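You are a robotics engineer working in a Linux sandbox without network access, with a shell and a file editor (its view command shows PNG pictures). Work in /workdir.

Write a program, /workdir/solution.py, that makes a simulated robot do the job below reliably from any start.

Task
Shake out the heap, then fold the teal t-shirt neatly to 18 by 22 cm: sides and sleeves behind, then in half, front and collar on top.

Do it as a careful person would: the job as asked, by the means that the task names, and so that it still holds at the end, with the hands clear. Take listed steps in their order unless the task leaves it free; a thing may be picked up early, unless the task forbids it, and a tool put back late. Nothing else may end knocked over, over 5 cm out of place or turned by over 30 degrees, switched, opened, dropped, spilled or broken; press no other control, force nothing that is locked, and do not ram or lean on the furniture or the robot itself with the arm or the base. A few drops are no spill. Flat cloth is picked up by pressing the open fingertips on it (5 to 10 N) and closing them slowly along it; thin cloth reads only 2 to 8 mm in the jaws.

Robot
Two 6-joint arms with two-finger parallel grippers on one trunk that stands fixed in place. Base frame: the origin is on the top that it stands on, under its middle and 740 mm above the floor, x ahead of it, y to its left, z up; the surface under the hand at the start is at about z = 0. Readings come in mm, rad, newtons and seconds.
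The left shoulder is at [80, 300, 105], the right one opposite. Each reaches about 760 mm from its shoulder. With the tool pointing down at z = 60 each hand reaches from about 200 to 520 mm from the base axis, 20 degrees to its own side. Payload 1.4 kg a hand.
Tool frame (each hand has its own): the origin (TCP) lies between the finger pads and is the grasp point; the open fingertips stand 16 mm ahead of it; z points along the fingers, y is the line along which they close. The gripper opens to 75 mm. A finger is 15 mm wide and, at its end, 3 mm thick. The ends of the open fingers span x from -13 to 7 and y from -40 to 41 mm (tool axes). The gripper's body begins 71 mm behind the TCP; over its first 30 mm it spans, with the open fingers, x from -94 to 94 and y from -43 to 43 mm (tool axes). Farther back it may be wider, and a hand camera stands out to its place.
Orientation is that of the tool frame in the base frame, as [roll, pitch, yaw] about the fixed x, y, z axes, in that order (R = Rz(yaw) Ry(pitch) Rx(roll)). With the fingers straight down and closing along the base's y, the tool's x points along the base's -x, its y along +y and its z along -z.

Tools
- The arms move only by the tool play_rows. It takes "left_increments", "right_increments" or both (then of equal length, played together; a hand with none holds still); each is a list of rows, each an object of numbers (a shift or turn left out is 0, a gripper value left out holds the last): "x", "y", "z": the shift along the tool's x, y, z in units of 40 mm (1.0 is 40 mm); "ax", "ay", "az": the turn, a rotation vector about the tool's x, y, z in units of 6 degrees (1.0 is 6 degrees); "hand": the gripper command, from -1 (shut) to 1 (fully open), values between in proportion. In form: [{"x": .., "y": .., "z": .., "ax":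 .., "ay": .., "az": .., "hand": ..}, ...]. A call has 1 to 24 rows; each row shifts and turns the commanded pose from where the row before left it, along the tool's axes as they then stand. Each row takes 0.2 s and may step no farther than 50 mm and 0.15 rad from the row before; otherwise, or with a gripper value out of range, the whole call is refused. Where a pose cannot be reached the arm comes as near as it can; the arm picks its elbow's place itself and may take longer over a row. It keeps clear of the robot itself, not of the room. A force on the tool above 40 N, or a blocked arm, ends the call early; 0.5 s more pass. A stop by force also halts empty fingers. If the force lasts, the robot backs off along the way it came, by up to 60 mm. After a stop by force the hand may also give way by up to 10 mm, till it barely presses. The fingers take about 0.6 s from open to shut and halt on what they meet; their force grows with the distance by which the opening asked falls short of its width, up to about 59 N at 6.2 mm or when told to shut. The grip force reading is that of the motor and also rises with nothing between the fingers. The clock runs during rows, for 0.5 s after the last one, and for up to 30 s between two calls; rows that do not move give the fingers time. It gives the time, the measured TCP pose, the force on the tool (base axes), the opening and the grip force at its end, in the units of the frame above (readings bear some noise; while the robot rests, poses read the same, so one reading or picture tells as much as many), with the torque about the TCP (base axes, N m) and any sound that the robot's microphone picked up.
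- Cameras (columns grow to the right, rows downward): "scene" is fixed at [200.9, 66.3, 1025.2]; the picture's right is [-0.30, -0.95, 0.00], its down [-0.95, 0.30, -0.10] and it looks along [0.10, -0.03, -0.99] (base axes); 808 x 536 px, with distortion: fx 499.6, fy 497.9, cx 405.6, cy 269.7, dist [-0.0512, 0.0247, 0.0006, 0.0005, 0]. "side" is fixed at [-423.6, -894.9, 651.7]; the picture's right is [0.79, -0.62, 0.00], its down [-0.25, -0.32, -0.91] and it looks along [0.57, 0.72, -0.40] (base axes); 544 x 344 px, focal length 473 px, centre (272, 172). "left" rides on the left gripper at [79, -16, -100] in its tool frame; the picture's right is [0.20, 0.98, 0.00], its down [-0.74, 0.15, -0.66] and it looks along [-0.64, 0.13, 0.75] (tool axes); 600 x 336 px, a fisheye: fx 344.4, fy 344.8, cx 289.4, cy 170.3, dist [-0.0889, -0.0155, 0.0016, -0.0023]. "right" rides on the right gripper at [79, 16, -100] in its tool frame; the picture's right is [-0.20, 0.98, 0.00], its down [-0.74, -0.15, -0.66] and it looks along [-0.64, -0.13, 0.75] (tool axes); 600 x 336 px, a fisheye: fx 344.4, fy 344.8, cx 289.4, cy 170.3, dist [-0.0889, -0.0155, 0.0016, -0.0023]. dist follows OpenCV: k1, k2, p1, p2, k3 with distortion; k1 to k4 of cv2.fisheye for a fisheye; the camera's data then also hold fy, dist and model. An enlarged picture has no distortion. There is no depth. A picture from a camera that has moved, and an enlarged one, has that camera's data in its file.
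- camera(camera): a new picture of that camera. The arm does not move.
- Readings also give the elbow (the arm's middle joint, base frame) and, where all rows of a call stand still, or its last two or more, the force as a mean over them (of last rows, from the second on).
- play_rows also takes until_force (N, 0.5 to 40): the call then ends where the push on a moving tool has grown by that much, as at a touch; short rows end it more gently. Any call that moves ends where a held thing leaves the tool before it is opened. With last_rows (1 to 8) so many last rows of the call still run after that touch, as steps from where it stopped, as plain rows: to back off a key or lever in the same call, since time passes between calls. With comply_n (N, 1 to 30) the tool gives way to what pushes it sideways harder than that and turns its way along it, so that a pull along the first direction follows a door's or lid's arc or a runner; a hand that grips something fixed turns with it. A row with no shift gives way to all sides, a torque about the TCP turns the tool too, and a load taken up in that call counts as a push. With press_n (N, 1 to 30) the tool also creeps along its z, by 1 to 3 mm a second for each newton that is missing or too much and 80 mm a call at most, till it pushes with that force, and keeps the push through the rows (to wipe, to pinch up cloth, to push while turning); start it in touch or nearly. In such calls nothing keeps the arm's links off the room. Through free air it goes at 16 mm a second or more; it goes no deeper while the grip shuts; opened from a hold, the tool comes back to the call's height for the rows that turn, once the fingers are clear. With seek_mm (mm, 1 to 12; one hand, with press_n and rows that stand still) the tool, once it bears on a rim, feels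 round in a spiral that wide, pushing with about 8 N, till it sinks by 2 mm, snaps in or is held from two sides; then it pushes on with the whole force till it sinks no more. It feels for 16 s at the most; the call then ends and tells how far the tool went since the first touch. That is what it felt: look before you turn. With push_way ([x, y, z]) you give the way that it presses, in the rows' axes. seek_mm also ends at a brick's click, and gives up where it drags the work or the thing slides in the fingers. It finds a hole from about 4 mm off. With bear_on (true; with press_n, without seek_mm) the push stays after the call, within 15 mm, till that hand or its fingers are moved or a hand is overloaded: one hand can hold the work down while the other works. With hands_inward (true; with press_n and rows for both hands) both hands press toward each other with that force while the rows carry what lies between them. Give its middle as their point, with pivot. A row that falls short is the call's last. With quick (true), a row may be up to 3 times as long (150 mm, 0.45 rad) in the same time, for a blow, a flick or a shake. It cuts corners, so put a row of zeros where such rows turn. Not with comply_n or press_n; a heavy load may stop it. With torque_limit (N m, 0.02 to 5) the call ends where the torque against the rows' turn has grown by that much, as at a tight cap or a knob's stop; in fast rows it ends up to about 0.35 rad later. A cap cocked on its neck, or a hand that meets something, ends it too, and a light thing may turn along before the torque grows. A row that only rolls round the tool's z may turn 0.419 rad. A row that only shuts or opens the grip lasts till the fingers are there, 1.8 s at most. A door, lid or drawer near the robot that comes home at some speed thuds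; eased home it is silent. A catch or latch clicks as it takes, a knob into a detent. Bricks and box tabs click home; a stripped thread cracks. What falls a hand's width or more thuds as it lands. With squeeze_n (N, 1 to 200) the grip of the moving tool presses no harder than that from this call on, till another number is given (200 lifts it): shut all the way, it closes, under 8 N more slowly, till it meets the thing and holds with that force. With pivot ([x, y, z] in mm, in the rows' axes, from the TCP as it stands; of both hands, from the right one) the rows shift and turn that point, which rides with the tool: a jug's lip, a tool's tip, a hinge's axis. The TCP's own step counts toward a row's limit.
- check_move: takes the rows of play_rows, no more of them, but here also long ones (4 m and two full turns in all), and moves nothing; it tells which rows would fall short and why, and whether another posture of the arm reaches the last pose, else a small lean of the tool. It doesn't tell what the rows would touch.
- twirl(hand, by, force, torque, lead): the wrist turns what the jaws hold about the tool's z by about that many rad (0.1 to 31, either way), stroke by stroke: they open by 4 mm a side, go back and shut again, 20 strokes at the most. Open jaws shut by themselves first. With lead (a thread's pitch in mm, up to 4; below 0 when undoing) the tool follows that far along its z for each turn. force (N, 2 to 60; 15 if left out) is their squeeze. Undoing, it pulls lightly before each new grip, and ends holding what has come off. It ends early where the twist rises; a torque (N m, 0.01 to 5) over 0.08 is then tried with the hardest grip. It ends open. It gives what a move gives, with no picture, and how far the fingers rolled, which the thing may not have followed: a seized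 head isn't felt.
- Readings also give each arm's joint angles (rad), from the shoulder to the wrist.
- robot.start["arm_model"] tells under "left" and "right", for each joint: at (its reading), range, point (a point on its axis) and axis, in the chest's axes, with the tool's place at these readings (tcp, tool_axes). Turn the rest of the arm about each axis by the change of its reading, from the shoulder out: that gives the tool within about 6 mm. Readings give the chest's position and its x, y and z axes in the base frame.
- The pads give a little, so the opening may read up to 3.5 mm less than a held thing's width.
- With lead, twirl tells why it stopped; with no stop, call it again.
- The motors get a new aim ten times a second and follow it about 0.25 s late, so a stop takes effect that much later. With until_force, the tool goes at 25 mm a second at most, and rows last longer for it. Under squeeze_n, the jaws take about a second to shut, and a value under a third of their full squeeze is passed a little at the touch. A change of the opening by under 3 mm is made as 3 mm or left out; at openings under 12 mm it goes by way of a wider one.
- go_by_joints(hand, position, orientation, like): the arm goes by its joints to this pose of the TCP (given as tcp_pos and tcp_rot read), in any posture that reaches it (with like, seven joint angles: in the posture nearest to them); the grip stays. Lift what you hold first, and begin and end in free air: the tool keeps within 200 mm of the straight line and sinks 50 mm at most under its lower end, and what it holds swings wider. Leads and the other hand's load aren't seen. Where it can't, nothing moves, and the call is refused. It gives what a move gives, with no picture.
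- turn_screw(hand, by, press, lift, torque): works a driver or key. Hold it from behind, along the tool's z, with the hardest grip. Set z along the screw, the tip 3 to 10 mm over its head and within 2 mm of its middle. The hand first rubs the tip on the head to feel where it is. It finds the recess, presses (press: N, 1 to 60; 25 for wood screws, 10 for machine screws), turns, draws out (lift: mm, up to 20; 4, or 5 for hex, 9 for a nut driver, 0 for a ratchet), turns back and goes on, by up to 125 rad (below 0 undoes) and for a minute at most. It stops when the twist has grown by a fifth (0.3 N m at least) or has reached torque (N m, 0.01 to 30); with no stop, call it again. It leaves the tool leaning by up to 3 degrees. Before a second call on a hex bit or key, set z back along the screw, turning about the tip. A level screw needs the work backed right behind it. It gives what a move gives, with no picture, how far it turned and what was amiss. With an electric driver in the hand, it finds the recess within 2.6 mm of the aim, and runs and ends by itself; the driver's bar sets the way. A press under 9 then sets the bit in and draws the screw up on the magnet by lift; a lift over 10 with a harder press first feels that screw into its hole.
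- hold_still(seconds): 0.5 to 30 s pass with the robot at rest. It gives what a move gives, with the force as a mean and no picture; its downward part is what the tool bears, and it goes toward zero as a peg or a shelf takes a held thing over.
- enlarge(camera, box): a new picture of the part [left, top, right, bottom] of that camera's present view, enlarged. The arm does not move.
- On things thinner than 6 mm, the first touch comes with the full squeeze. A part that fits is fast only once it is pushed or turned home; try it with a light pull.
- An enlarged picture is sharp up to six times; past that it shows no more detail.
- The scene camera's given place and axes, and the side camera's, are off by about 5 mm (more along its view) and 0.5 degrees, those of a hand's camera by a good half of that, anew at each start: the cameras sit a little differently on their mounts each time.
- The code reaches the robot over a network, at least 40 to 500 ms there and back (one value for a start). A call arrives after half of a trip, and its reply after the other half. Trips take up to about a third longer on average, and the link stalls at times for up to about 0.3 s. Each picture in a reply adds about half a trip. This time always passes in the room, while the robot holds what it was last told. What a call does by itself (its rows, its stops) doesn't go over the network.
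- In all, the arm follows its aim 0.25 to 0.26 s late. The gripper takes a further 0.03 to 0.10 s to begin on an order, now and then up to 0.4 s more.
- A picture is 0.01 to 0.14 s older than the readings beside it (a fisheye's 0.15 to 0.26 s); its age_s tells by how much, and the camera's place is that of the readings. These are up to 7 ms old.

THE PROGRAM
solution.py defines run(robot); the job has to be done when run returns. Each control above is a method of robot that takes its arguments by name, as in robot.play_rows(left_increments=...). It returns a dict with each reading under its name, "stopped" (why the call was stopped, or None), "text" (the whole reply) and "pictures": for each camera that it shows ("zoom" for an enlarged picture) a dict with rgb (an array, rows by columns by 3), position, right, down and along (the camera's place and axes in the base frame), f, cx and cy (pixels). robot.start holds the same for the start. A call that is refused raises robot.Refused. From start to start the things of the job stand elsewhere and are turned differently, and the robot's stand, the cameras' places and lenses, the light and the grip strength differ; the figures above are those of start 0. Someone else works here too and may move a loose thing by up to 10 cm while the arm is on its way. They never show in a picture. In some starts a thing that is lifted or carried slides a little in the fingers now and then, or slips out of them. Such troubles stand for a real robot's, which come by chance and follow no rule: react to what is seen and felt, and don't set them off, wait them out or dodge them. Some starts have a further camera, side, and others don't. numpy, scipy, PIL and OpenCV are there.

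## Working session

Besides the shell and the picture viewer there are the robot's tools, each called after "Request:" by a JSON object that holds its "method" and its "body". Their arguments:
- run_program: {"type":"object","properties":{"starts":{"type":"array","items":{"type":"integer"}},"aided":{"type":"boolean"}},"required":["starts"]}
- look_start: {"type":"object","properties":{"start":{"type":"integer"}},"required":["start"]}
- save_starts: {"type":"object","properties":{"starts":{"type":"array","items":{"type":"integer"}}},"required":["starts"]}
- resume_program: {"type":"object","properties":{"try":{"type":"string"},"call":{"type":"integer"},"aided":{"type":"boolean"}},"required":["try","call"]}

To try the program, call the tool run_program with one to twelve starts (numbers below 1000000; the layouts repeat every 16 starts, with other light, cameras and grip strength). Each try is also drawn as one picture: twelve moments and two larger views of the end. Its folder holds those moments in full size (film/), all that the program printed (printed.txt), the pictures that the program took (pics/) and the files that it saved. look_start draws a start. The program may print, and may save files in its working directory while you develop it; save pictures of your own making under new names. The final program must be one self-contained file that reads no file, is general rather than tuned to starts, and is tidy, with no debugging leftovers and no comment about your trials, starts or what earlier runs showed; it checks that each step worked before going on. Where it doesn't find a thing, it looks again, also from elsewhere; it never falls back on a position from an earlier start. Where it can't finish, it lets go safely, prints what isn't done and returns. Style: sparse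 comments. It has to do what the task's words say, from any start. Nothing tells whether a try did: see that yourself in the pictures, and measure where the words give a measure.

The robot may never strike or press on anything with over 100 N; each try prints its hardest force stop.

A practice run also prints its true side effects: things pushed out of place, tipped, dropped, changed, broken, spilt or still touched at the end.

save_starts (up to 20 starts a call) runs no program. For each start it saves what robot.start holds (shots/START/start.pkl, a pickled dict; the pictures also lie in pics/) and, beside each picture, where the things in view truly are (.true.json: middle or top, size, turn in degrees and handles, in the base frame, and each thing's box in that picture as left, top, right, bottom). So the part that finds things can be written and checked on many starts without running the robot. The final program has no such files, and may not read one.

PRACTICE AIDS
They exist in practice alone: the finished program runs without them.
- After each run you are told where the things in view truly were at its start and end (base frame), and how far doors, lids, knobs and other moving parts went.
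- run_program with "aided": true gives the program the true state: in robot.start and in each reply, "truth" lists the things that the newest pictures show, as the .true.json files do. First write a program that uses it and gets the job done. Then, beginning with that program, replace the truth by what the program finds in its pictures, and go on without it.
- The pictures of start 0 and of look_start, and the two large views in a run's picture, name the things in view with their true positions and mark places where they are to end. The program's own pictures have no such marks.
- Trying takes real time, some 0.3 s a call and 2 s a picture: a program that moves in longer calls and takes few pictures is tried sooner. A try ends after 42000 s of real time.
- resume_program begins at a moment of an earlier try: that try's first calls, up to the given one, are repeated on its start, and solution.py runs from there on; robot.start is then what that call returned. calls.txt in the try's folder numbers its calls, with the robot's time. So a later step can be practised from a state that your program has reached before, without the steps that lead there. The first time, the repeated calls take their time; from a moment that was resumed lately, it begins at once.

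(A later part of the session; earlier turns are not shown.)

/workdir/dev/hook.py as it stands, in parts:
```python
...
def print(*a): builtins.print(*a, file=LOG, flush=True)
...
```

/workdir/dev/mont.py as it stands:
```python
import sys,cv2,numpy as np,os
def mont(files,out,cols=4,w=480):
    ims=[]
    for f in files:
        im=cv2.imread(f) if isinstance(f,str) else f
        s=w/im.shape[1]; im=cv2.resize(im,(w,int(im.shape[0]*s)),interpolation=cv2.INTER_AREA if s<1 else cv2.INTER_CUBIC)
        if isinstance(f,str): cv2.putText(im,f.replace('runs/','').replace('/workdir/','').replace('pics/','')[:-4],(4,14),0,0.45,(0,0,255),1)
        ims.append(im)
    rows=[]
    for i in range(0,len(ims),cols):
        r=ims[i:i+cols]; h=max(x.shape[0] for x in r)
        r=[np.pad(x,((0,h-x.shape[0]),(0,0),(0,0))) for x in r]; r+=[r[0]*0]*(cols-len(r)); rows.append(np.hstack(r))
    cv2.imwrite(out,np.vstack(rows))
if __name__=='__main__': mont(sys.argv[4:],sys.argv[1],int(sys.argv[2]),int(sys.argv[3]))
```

View /workdir/dev/m.png

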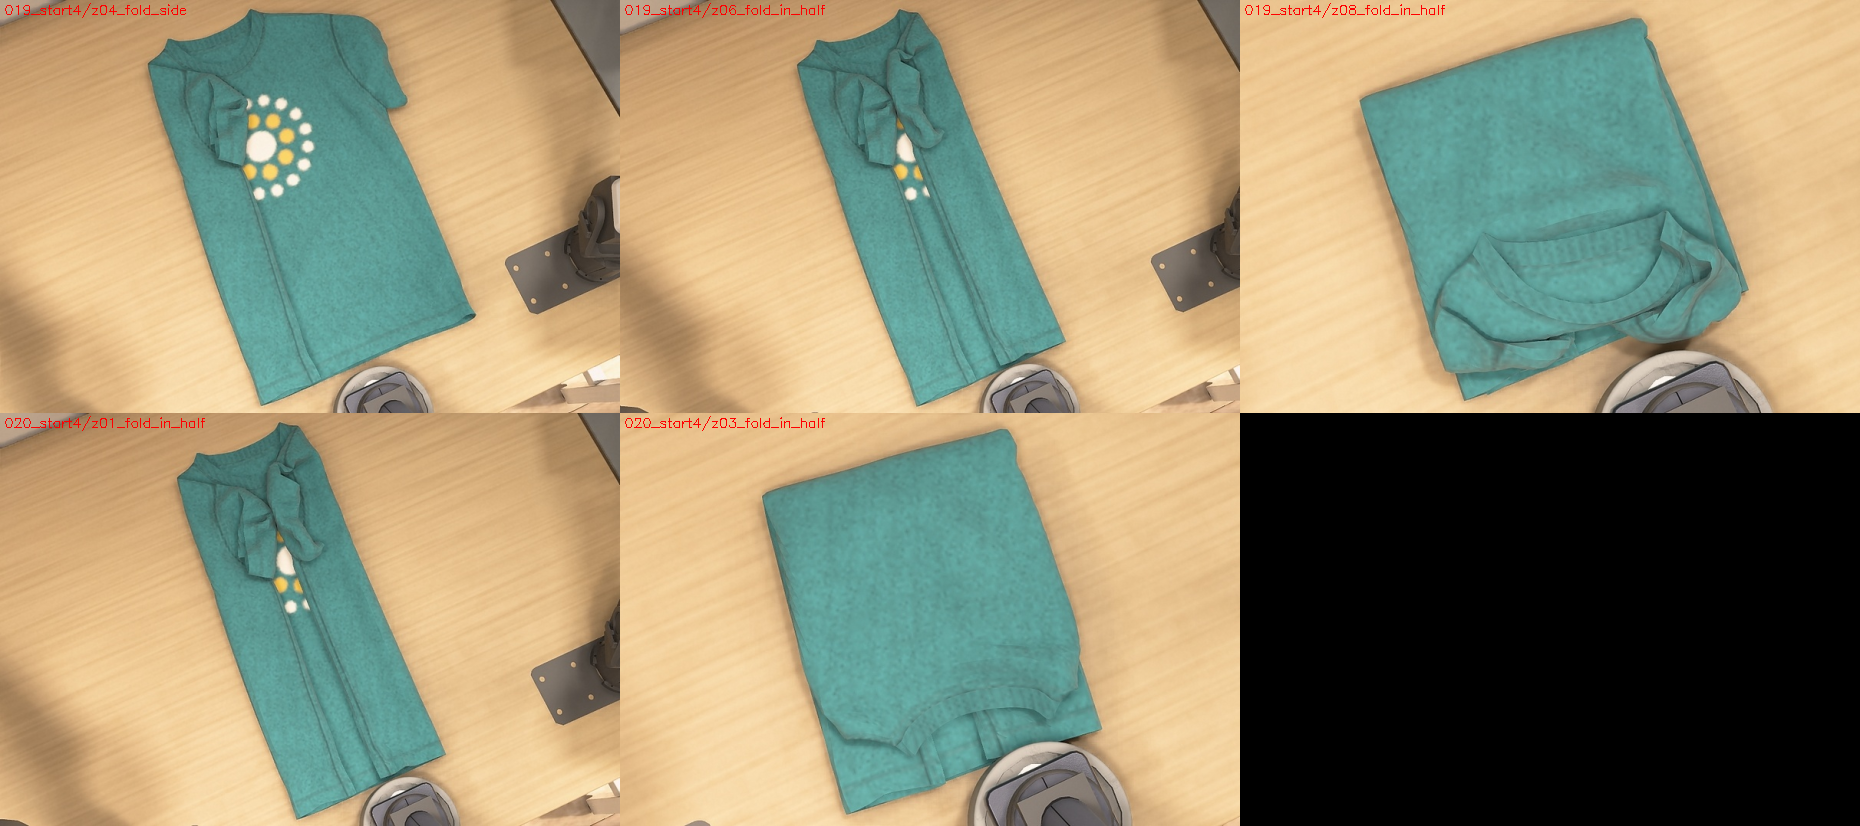

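```bash
cd /workdir && cat > /tmp/p.py <<'E'
import re,glob
rows=[]
for f in sorted(glob.glob('runs/0[012]*/log.txt')):
    L=open(f).read().split('\n'); prev={}; pin={}; tag=''
    for l in L:
        m=re.search(r'v\d\d_(\w+) area',l)
        if m: tag=m[1]
        m=re.match(r'\s+pinch (\w+) \[(.*?)\] closing (\S+) fingers \[(.*?)\]',l)
        if m: pin[m[1][0]]=(m[3],m[4])
        if not re.match(r'#\d+ \[.*\] (grasp|pinch)',l): continue
        for m in re.finditer(r'([lr]) \[(.*?)\] e\[(.*?)\] F\[(.*?)\] o(\S+) f(\d+)',l):
            h=m[1]; p,e,F=[list(map(int,m[i].split())) for i in (2,3,4)]; o=float(m[5])
            if o<15 and h in prev and prev[h][3]>25 and p[2]<40:
                rows.append((f.split('/')[1],tag,h,p,prev[h][1][2],e[2],prev[h][2][2],F[2],prev[h][3],o,m[6],pin.get(h)))
            prev[h]=(p,e,F,o)
for r in rows:
    if r[1].startswith(('fold','take_sh')) or r[9]<1.5: print(*r)
print(len(rows), sum(r[9]<0.8 for r in rows))
import numpy as np
o=[r for r in rows if not r[1].startswith(('fold','take_sh'))]
print(len(o),np.percentile([r[7] for r in o],[5,25,50,75,95]),np.percentile([r[5] for r in o],[5,25,50,75,95]))
E
python3 /tmp/p.py
```

```text
011_start4 fold_sleeves l [315, 171, 2] 9 9 6 8 40.0 3.2 55 None
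011_start4 fold_sleeves r [229, -157, 3] 10 10 9 6 39.9 4.5 18 None
011_start4 fold_sleeves r [270, -194, 2] 9 9 9 4 39.8 4.7 55 None
011_start4 fold_flap r [484, -120, 4] 12 11 2 3 35.6 3.2 55 None
011_start4 fold_in_half l [211, 46, 7] 13 14 6 5 35.9 2.3 55 None
011_start4 fold_in_half r [218, -64, 5] 11 12 5 4 35.4 2.0 55 None
012_start4 fold_side l [363, 174, 4] 11 11 9 5 40.0 4.2 55 ('-11', '-0. -0. -1.')
012_start4 fold_side r [136, 146, 11] 18 18 5 5 34.2 2.0 54 ('-176', '-0.02  0.31 -0.95')
012_start4 fold_side l [170, -129, 10] 17 17 7 6 28.3 2.2 22 ('94', ' 0.   -0.05 -1.  ')
012_start4 fold_side r [400, -148, 3] 10 10 6 4 39.6 4.5 55 ('26', ' 0. -0. -1.')
012_start4 fold_in_half l [422, 61, 9] 22 16 15 4 43.8 0.0 40 ('102', ' 0.5  -0.17 -0.85')
012_start4 fold_in_half r [420, 25, 13] 18 20 10 4 43.9 6.4 55 ('101', ' 0.4   0.35 -0.85')
014_start4 fold_side l [411, 148, 9] 16 16 5 4 34.3 3.0 55 ('34', ' 0.21 -0.31 -0.93')
014_start4 fold_side r [154, 141, 8] 15 15 7 2 25.6 2.0 55 ('86', ' 0.01  0.12 -0.99')
014_start4 fold_side l [153, -129, 11] 18 18 5 4 26.0 1.4 47 ('86', '-0.01 -0.12 -0.99')
014_start4 fold_side r [385, -168, 5] 12 12 5 6 34.2 6.6 8 ('138', ' 0.25  0.28 -0.93')
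014_start4 fold_in_half l [451, 50, 12] 23 19 8 4 43.8 2.9 55 ('87', ' 0.44 -0.3  -0.85')
014_start4 fold_in_half r [436, -74, 6] 17 13 11 4 43.8 3.4 55 ('85', ' 0.48  0.23 -0.85')
015_start4 fold_side l [380, 179, 6] 13 13 4 2 38.0 2.0 55 ('53', ' 0.17 -0.12 -0.98')
015_start4 fold_side r [162, 154, 8] 17 15 6 3 35.6 1.6 55 ('86', ' 0.01  0.19 -0.98')
015_start4 fold_side l [154, -144, 12] 21 19 5 4 36.0 0.0 42 ('86', '-0.01 -0.19 -0.98')
015_start4 fold_side r [328, -171, 2] 9 9 6 8 38.0 4.5 41 ('119', ' 0.18  0.1  -0.98')
016_start4 fold_side l [380, 179, 5] 13 12 4 2 38.0 2.0 55 ('53', ' 0.17 -0.12 -0.98')
016_start4 fold_side r [162, 151, 7] 14 14 8 5 35.8 3.1 55 ('86', ' 0.  0. -1.')
016_start4 fold_side l [153, -134, 10] 16 17 6 4 36.0 2.3 55 ('86', ' 0. -0. -1.')
016_start4 fold_side r [328, -168, 2] 10 9 9 6 37.8 4.5 42 ('119', ' 0.18  0.1  -0.98')
016_start4 fold_in_half l [445, 50, 13] 22 20 10 2 38.0 2.9 55 ('87', ' 0.44 -0.29 -0.85')
016_start4 fold_in_half r [433, -64, 7] 16 14 11 3 37.8 2.9 55 ('86', ' 0.47  0.24 -0.85')
017_start4 fold_side l [380, 180, 6] 13 13 4 2 38.0 2.0 55 ('53', ' 0.17 -0.12 -0.98')
017_start4 fold_side r [160, 151, 7] 14 14 8 6 34.7 2.1 55 ('86', ' 0.  0. -1.')
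017_start4 fold_side l [153, -137, 9] 16 16 7 4 33.9 2.9 55 ('86', ' 0. -0. -1.')
017_start4 fold_side r [348, -174, 3] 10 10 9 8 35.4 3.5 55 ('119', ' 0.18  0.1  -0.98')
017_start4 fold_in_half l [468, 61, 14] 21 21 3 3 40.0 2.5 55 ('41', ' 0.35 -0.41 -0.84')
017_start4 fold_in_half r [465, -68, 8] 14 15 4 2 39.8 2.5 55 ('131', ' 0.41  0.35 -0.84')
019_start4 fold_side l [380, 181, 5] 12 12 2 4 36.0 1.6 55 ('45', ' 0.15 -0.15 -0.98')
019_start4 fold_side r [114, 149, 8] 15 15 5 5 35.8 2.2 55 ('86', '-0.29  0.02 -0.96')
019_start4 fold_side l [105, -139, 11] 17 18 6 5 35.6 2.9 55 ('86', '-0.29  0.02 -0.96')
019_start4 fold_side r [347, -173, 4] 10 11 10 7 35.9 6.2 8 ('127', ' 0.17  0.13 -0.98')
019_start4 fold_in_half l [467, 57, 13] 21 20 2 3 40.0 2.1 55 ('40', ' 0.35 -0.42 -0.84')
019_start4 fold_in_half r [465, -71, 8] 15 15 2 3 40.0 2.9 55 ('130', ' 0.42  0.35 -0.84')
020_start4 fold_in_half l [462, 59, 13] 20 20 5 4 36.0 2.0 55 ('41', ' 0.36 -0.41 -0.84')
020_start4 fold_in_half r [465, -75, 9] 16 16 2 1 36.0 2.3 55 ('131', ' 0.41  0.36 -0.84')
021_start0 fold_side l [370, 173, 5] 12 12 9 6 35.6 2.8 59 ('50', ' 0.16 -0.13 -0.98')
021_start0 fold_side r [109, 141, 8] 15 15 5 6 35.8 2.5 59 ('91', '-0.29 -0.   -0.96')
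021_start0 fold_side l [96, -138, 9] 16 16 6 4 35.8 2.8 59 ('89', '-0.29  0.01 -0.96')
021_start0 fold_side r [361, -172, 3] 10 10 7 7 36.0 2.3 60 ('130', ' 0.16  0.13 -0.98')
021_start0 take_shoulders l [473, 59, 14] 22 21 6 5 36.5 1.7 59 ('37', ' 0.33 -0.43 -0.84')
021_start0 take_shoulders r [446, -85, 9] 15 16 4 2 35.6 2.2 59 ('127', ' 0.43  0.33 -0.84')
021_start1 fold_side l [379, 181, 6] 13 13 11 6 35.9 2.9 60 ('52', ' 0.16 -0.13 -0.98')
021_start1 fold_side r [116, 145, 11] 18 18 5 6 35.9 2.3 60 ('93', '-0.29 -0.01 -0.96')
021_start1 fold_side l [133, -139, 9] 16 16 6 4 35.7 2.5 60 ('92', '-0.29 -0.01 -0.96')
021_start1 fold_side r [388, -160, 4] 11 11 8 5 35.9 2.3 60 ('133', ' 0.15  0.14 -0.98')
021_start1 take_shoulders l [494, 64, 13] 20 20 4 6 35.9 1.1 60 ('40', ' 0.35 -0.42 -0.84')
021_start1 take_shoulders r [452, -90, 8] 15 15 4 3 35.9 2.1 60 ('130', ' 0.42  0.35 -0.84')
021_start12 fold_side l [385, 215, 3] 11 10 7 7 35.8 2.0 51 ('49', ' 0.16 -0.14 -0.98')
021_start12 fold_side r [126, 145, 14] 20 21 8 5 36.0 3.9 7 ('90', '-0.29  0.   -0.96')
021_start12 fold_side l [142, -167, 12] 19 19 6 5 36.0 3.1 52 ('103', '-0.29 -0.06 -0.96')
021_start12 fold_side r [417, -167, 6] 14 13 8 5 35.9 2.3 51 ('144', ' 0.12  0.17 -0.98')
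021_start14 fold_side l [386, 190, 5] 12 12 9 8 35.8 2.2 60 ('47', ' 0.15 -0.14 -0.98')
021_start14 fold_side r [121, 155, 12] 20 19 9 7 35.8 0.0 46 ('88', '-0.29  0.01 -0.96')
021_start14 fold_side l [386, 182, 6] 13 13 7 8 35.8 2.6 61 ('47', ' 0.15 -0.14 -0.98')
021_start14 fold_side r [118, 157, 12] 20 19 7 6 35.8 1.9 60 ('88', '-0.29  0.01 -0.96')
021_start14 fold_side l [99, -126, 11] 18 18 6 6 35.5 2.9 60 ('87', '-0.29  0.02 -0.96')
021_start14 fold_side r [364, -155, 3] 10 10 8 7 35.8 4.2 60 ('128', ' 0.16  0.13 -0.98')
021_start14 take_shoulders l [484, 64, 15] 21 22 6 5 35.8 1.9 60 ('35', ' 0.32 -0.44 -0.84')
021_start14 take_shoulders r [457, -66, 1] 8 8 2 2 35.8 3.2 25 ('125', ' 0.44  0.32 -0.84')
021_start2 take_tail r [319, -67, 4] 12 11 8 4 44.8 1.1 59 ('-167', '-0.  0. -1.')
021_start2 take_tail r [317, -88, 5] 13 12 9 5 44.5 1.4 59 ('-155', '-0.  0. -1.')
021_start2 take_tail r [244, -110, 2] 10 9 9 5 44.8 0.0 43 ('170', ' 0.  0. -1.')
021_start2 take_tail r [254, -108, 2] 10 9 9 5 44.6 0.0 37 ('172', ' 0.  0. -1.')
021_start2 take_tail r [280, -99, 3] 11 10 10 6 44.5 1.4 59 ('-175', '-0.  0. -1.')
021_start6 fold_side l [370, 191, 4] 11 11 8 4 36.0 3.2 55 ('53', ' 0.17 -0.13 -0.98')
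021_start6 fold_side r [113, 137, 8] 14 15 5 5 35.6 3.2 54 ('94', '-0.29 -0.02 -0.96')
021_start9 fold_side l [361, 188, 3] 10 10 9 6 35.9 3.8 52 ('54', ' 0.17 -0.12 -0.98')
021_start9 fold_side r [108, 141, 6] 13 13 2 3 35.9 2.7 52 ('95', '-0.29 -0.02 -0.96')
021_start9 fold_side l [119, -153, 5] 12 12 5 1 35.9 0.0 40 ('94', '-0.29 -0.02 -0.96')
021_start9 fold_side r [384, -161, 6] 13 13 9 8 35.9 2.2 52 ('135', ' 0.15  0.15 -0.98')
021_start9 fold_side l [123, -151, 5] 13 12 3 1 35.9 0.0 41 ('95', '-0.29 -0.02 -0.96')
021_start9 fold_side r [387, -146, 6] 13 13 8 9 35.9 3.5 52 ('136', ' 0.15  0.15 -0.98')
021_start9 fold_side l [121, -160, 4] 12 11 4 3 35.9 0.0 40 ('96', '-0.29 -0.03 -0.96')
021_start9 fold_side r [383, -140, 5] 13 12 9 8 35.9 3.2 52 ('137', ' 0.14  0.15 -0.98')
144 8
68 [3.35 4.   6.   6.   8.  ] [ 9.    9.   10.   11.   13.65]
```

```bash
cd /workdir && cut -c1-230 runs/020_start4/log.txt; grep -n -A45 'def fold_in_half' runs/020_start4/solution.py; python3 dev/mont.py dev/m.png 3 620 runs/020_start4/v0[123]*.jpg runs/021_start0/z*shoulders.jpg runs/021_start14/z*shoulders.jpg runs/021_start9/z13*.jpg
```

```text
began 23:19:22 /workdir/runs/020_start4 {'half_inset': 9, 'half_gap': 36, 'half_end': 10, 'half_low': 18, 'half_z': 80, 'half_slope': 1.4, 'half_wipe': (-14, -3)}
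#1    v01_fold_in_half area 71784 print 1777 open 0.5 top 49.0 [[53, 45, 12], [55, -7, 17], [399, -46, 11], [354, 20, 11], [474, -17, 2]]
strip [54.75 18.13] [ 1.   -0.07] 171.54692051691254 1.453079483087464 426.9576902973602
{'left': array([400.  ,  72.64]), 'right': array([412.38, -68.04])}
plan refused left hand would fall short: row 13, 14, 15, 16 (row 13: the arm would meet the robot's body; short by 9.0 mm and 0.017 rad; another posture of the arm reaches the last pose)
right hand would fall short: row 14, 15, 16 (row 14: the arm would meet the robot's body; short by 21.0 mm and 0.017 rad; anot
plan refused right hand would fall short: row 13, 14, 15 (row 13: the arm would meet the robot's body; short by 17.0 mm and 0.017 rad; another posture of the arm reaches the last pose)
plan refused right hand would fall short: row 13, 14 (row 13: the arm would meet the robot's body; short by 17.0 mm and 0.0 rad; another posture of the arm reaches the last pose)
plan refused left hand would fall short: row 14, 15, 16, 17, 18 (row 14: the arm would meet the robot's body; short by 17.0 mm and 0.035 rad; another posture of the arm reaches the last pose)
right hand would fall short: row 14, 15, 16 (row 14: the arm would meet the robot's body; short by 12.0 mm and 0.017 rad;
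plan refused right hand would fall short: row 13, 14 (row 13: the arm would meet the robot's body; short by 5.0 mm and 0.0 rad; another posture of the arm reaches the last pose)
plan refused right hand would fall short: row 13, 14 (row 13: the arm would meet the robot's body; short by 5.0 mm and 0.0 rad; another posture of the arm reaches the last pose)
plan refused left hand would fall short: row 16, 17, 18 (row 16: the arm would meet the robot's body; short by 60.0 mm and 0.401 rad; another posture of the arm reaches the last pose)
right hand would fall short: row 15 (row 15: the arm would meet the robot's body; short by 16.0 mm and 0.0 rad; another posture o
    pinch left [458.97  61.56] closing 41 fingers [ 0.36 -0.41 -0.84]
    pinch right [461.11 -79.65] closing 131 fingers [ 0.41  0.36 -0.84]
#11 [104.9|339] grasp l [452  68  59] e[-7  7 -1] F[-2  3  0] o36.0 f0 t0 | r [460 -79  68] e[-1  0  8] F[ 0 -1  0] o36.0 f0 t1
#13 [106.3|352] grasp l [463  60  13] e[ 4 -1 20] F[0 1 5] o36.0 f0 t1 | r [465 -76   9] e[ 4  4 16] F[-1  0  2] o36.0 f0 t0
#14 [107.7|382] grasp l [462  59  13] e[ 3 -3 20] F[0 0 4] o2.0 f55 t1 | r [465 -75   9] e[ 4  5 16] F[0 0 1] o2.3 f55 t0
#15 [112.0|506] fold l [118  80  27] e[-4 -4  9] F[ 1 -2  2] o2.0 f55 t7 | r [102 -44  36] e[ 3 12 18] F[2 1 2] o2.3 f55 t-7
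#16    v02_fold area 24649 print 0 open 0.27 top 45.0 [[53, 56, 12], [49, 7, 16], [150, -50, 19], [206, 38, 14], [125, 6, 33]]
#18 [120.1|778] fold l [288 414 165] e[-2  4  0] F[ 0 -1  0] o74.8 f0 t1 | r [ 290 -409  169] e[0 1 4] F[-2  2 -2] o74.9 f0 t0
#19    v03_fold_in_half area 38569 print 0 open 0.27 top 41.0 [[52, 59, 12], [49, 7, 15], [156, -47, 22], [208, 38, 17], [83, 13, 12]]
folded ((155.3407440185547, 8.189140319824219), (183.40316772460938, 219.98983764648438), 81.97276306152344) 38569 0
761:    def fold_in_half(self):
762-        """Both hands carry the shoulders' corners to the hem, low, so that the sleeves stay in."""
763-        arms, view = self.arms, self.survey()
764-        frame = Frame(view)
765-        print("strip", frame.origin, frame.along, frame.width, frame.uneven, frame.length)
766-        turn, corner = spin(UP * angle(frame.along)), {}
767-        for side in SIDES:
768-            out = SIGN[side] * frame.across
769-            place = view.extreme(frame.world(frame.length - 20, SIGN[side] * frame.width / 2), 45, unit(frame.along + 2 * out))
770-            corner[side] = frame.local(place - V["half_inset"] * unit(frame.along + out))
771-        aside = (corner["left"][1] + corner["right"][1]) / 2
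772-        print(corner)
773-
774-        def plan(toward, tilt, lean, short):
775-            def step(places, share, gap=None, **pace):
776-                angles = -45 + (toward + 45) * share, 33 + (tilt - 33) * share
777-                axes = turn @ spin([0, -np.radians(lean) * share, 0])
778-                return dict({side: arms.like(side, at(frame.world(s, corner[side][1] - share * aside), z),
779-                                             axes @ mirrored_axes(side, *angles, 0), gap)
780-                             for side, (s, z) in places.items()}, **pace)
781-
782-            end = {side: np.array([frame.length - corner[side][0] + V["half_end"] + short, V["half_low"]]) for side in SIDES}
783-            high, low = V["half_z"], V["half_low"]
784-            return (step({side: (corner[side][0], 0) for side in SIDES}, 0, V["half_gap"]),
785-                    [step({side: (corner[side][0] - 0.8 * high, high) for side in SIDES}, 0.2, pace=30),
786-                     step({side: (end[side][0] + V["half_slope"] * (high - low), high) for side in SIDES}, 0.8, pace=30),
787-                     step(end, 1, pace=20)],
788-                    [step(end, 1, 22), step({side: end[side] + V["half_wipe"] for side in SIDES}, 1, pace=12),
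789-                     {side: arms.like(side, at(frame.world(end[side][0] + 15, 110 * SIGN[side]), 90), turn @ mirrored_axes(side, -55, 22, 0)) for side in SIDES},
790-                     arms.pair(230, 220, 120), {side: arms.parked(side, 75) for side in SIDES}])
791-
792-        self.fold((plan(*posture, short) for short in (0, 12, 25) for posture in ((-80, 26, 15), (-70, 26, 8), (-55, 28, 0))), view)
793-        view = self.survey()
794-        print("folded", cv2.minAreaRect(np.float32(view.points)), len(view.points), view.print_area)
795-
796-
797-# ================================================================ development only
798-import os, pickle, time, sys, traceback, builtins
799-START = int(os.getcwd().split('_start')[-1].split('_')[0]); RUN = os.path.basename(os.getcwd()).split('_')[0]
800-LOG = open('log.txt', 'w'); T0 = time.time(); COUNT = [0, 0]; LIMIT = [200]
801-np.set_printoptions(precision=2, suppress=True, linewidth=200)
802-def print(*a): builtins.print(*a, file=LOG, flush=True)
803-class Timeout(Exception): pass
804-class Spy:
805-    def __init__(s, robot): s.r = robot; s.start = robot.start; s.Refused = robot.Refused; s.last = robot.start
806-    def __getattr__(s, name):
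```

View /workdir/dev/m.png

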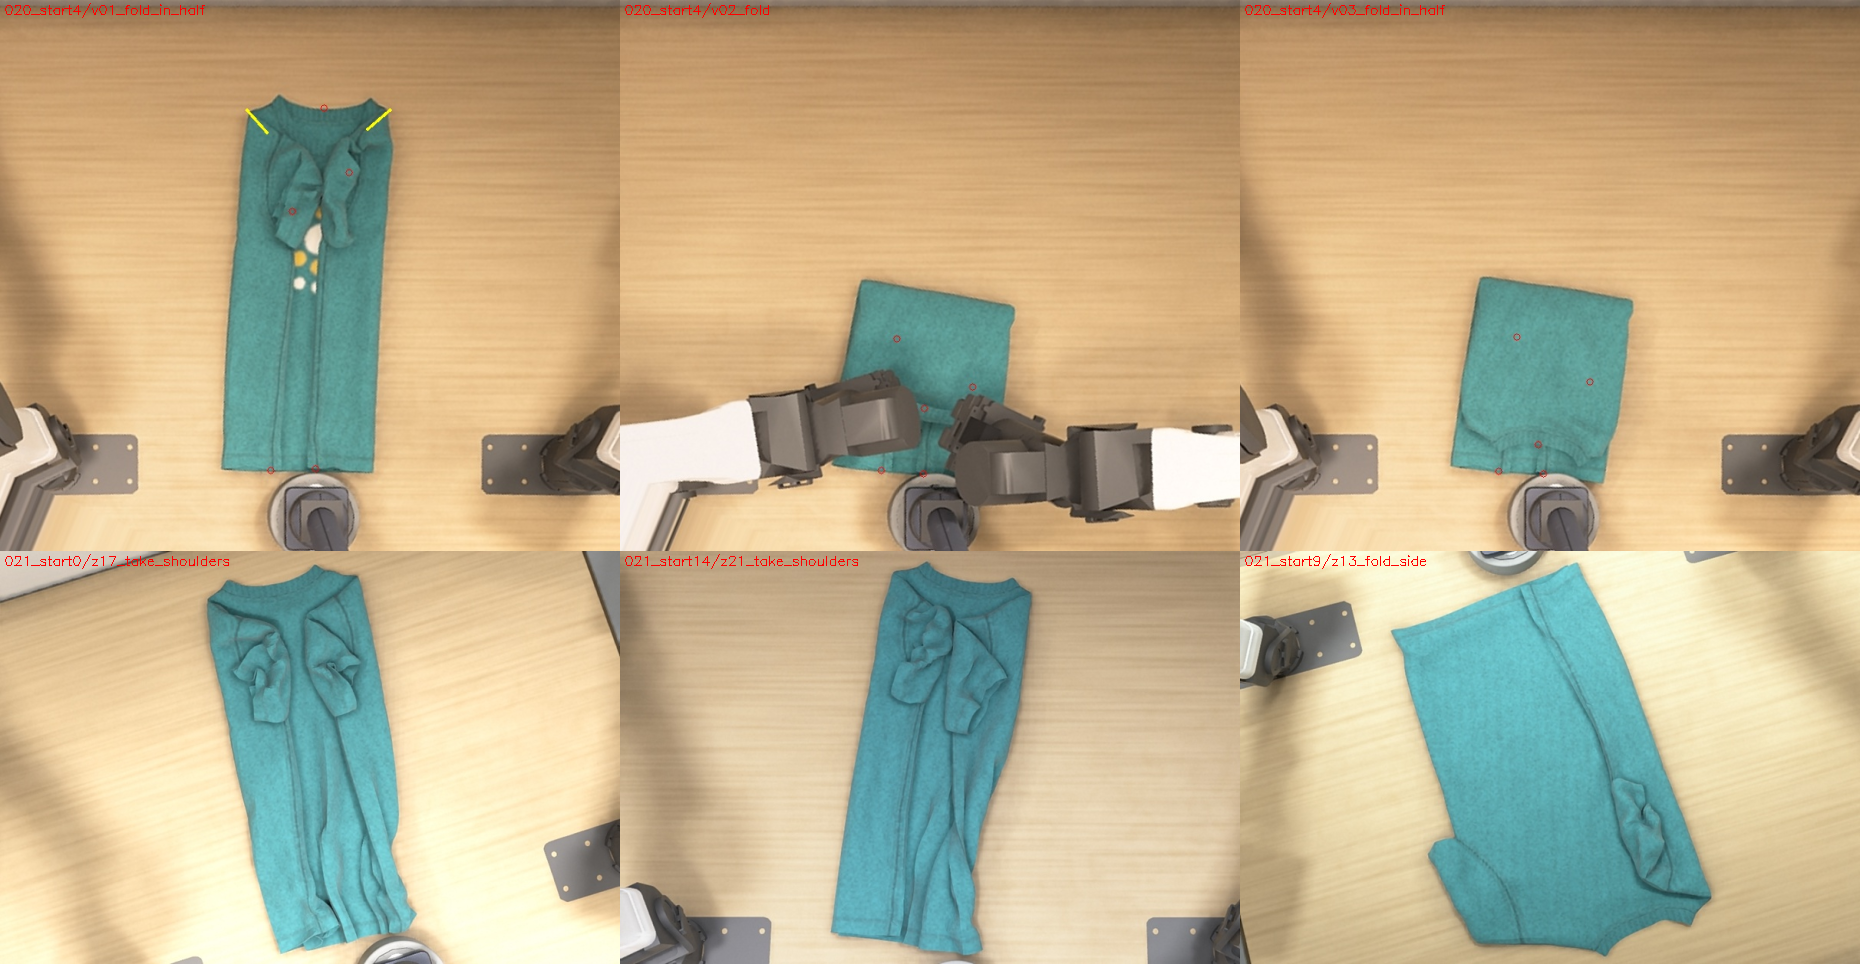

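```bash
cd /workdir && python3 dev/mont.py dev/m.png 6 320 $(ls runs/021_start5/v*.jpg | head -24); python3 dev/mont.py dev/m2.png 6 320 $(ls runs/021_start2/v*.jpg | head -24); grep -E 'v[0-9][0-9]_|setback|pinch' runs/021_start5/log.txt | cut -c1-170
```

```text
#2    v01_take_hold area 25439 print 0 open 0.19 top 97.0 [[129, -137, 2], [125, -77, 1], [96, -23, 1], [201, -137, 1], [156, -78, 61]]
    pinch left [106.08 -16.71] closing -11 fingers [-0. -0. -1.]
#9    v02_take_tail area 58169 print 0 open 0.4 top 127.0 [[293, -110, 2], [237, 78, 2], [285, 313, 86], [291, 21, 1], [288, 241, 2]]
    pinch right [304.31 -85.31] closing 49 fingers [ 0. -0. -1.]
#17    v03_spread area 46377 print 0 open 0.32 top 92.0 [[472, -227, 56], [352, -21, 7], [471, 225, 51], [335, -67, 1], [455, 153, 2]]
#19    v04_regrip area 50924 print 0 open 0.36 top 92.0 [[456, -226, 2], [352, -21, 7], [471, 225, 51], [336, -68, 1], [454, 156, 2]]
    pinch right [357.64 -63.86] closing 116 fingers [ 0.  0. -1.]
#26    v05_spread area 35198 print 0 open 0.26 top 92.0 [[351, -213, 3], [457, -152, 39], [473, 174, 54], [452, -181, 46], [453, 58, 13]]
#30    v06_take_tail area 47581 print 18 open 0.34 top 115.0 [[250, -72, 2], [344, 112, 2], [332, 128, 12], [269, -305, 98], [252, -91, 28]]
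    pinch left [329.86 108.28] closing -10 fingers [-0. -0. -1.]
#36    v07_spread area 48424 print 0 open 0.3 top 101.0 [[366, 46, 2], [455, 210, 59], [441, 211, 61], [448, -210, 45], [439, 34, 25]]
#38    v08_regrip area 51847 print 0 open 0.36 top 64.0 [[364, 44, 2], [516, 224, 2], [525, 245, 10], [448, -210, 45], [440, 29, 21]]
    pinch left [359.94  31.29] closing 86 fingers [ 0. -0. -1.]
#46    v09_spread area 54893 print 840 open 0.42 top 82.0 [[462, 161, 59], [393, 173, 4], [273, 30, 1], [449, -166, 40], [410, -44, 2]]
#48    v10_regrip area 57801 print 383 open 0.45 top 59.0 [[463, 146, 17], [394, 172, 4], [273, 30, 1], [449, -167, 41], [408, -44, 2]]
    pinch left [288.22  31.04] closing 62 fingers [ 0. -0. -1.]
#57    v11_spread area 47950 print 181 open 0.35 top 75.0 [[390, -20, 1], [349, 169, 4], [446, 180, 46], [449, -176, 46], [414, 16, 12]]
#61    v12_take_tail area 42872 print 0 open 0.33 top 114.0 [[229, 61, 12], [267, 198, 7], [263, 311, 96], [390, -10, 14], [213, 124, 15]]
    pinch right [387.98   6.95] closing -146 fingers [-0.  0. -1.]
#67    v13_take_tail area 35435 print 324 open 0.28 top 121.0 [[338, -144, 2], [334, 83, 3], [275, 90, 16], [280, -306, 112], [233, -119, 17]]
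    pinch left [319.86  78.7 ] closing 133 fingers [ 0.  0. -1.]
#75    v14_spread area 75775 print 5379 open 0.51 top 80.0 [[434, 47, 2], [468, 232, 64], [254, 103, 1], [455, -235, 64], [347, -139, 2]]
#77    v15_regrip area 77676 print 5602 open 0.53 top 80.0 [[434, 45, 2], [457, 242, 7], [255, 104, 1], [456, -235, 64], [347, -139, 2]]
    pinch left [274.37  99.93] closing 49 fingers [ 0. -0. -1.]
#85    v16_spread area 76212 print 0 open 0.52 top 83.0 [[301, -126, 2], [299, 166, 8], [451, 224, 52], [456, -223, 68], [435, -1, 6]]
#87    v17_take_hold area 80259 print 0 open 0.55 top 34.0 [[301, -126, 2], [299, 166, 8], [477, 240, 8], [498, -241, 12], [435, 0, 7]]
    pinch left [316.72 151.44] closing 45 fingers [ 0. -0. -1.]
    pinch right [ 317.13 -116.02] closing 135 fingers [ 0.  0. -1.]
```

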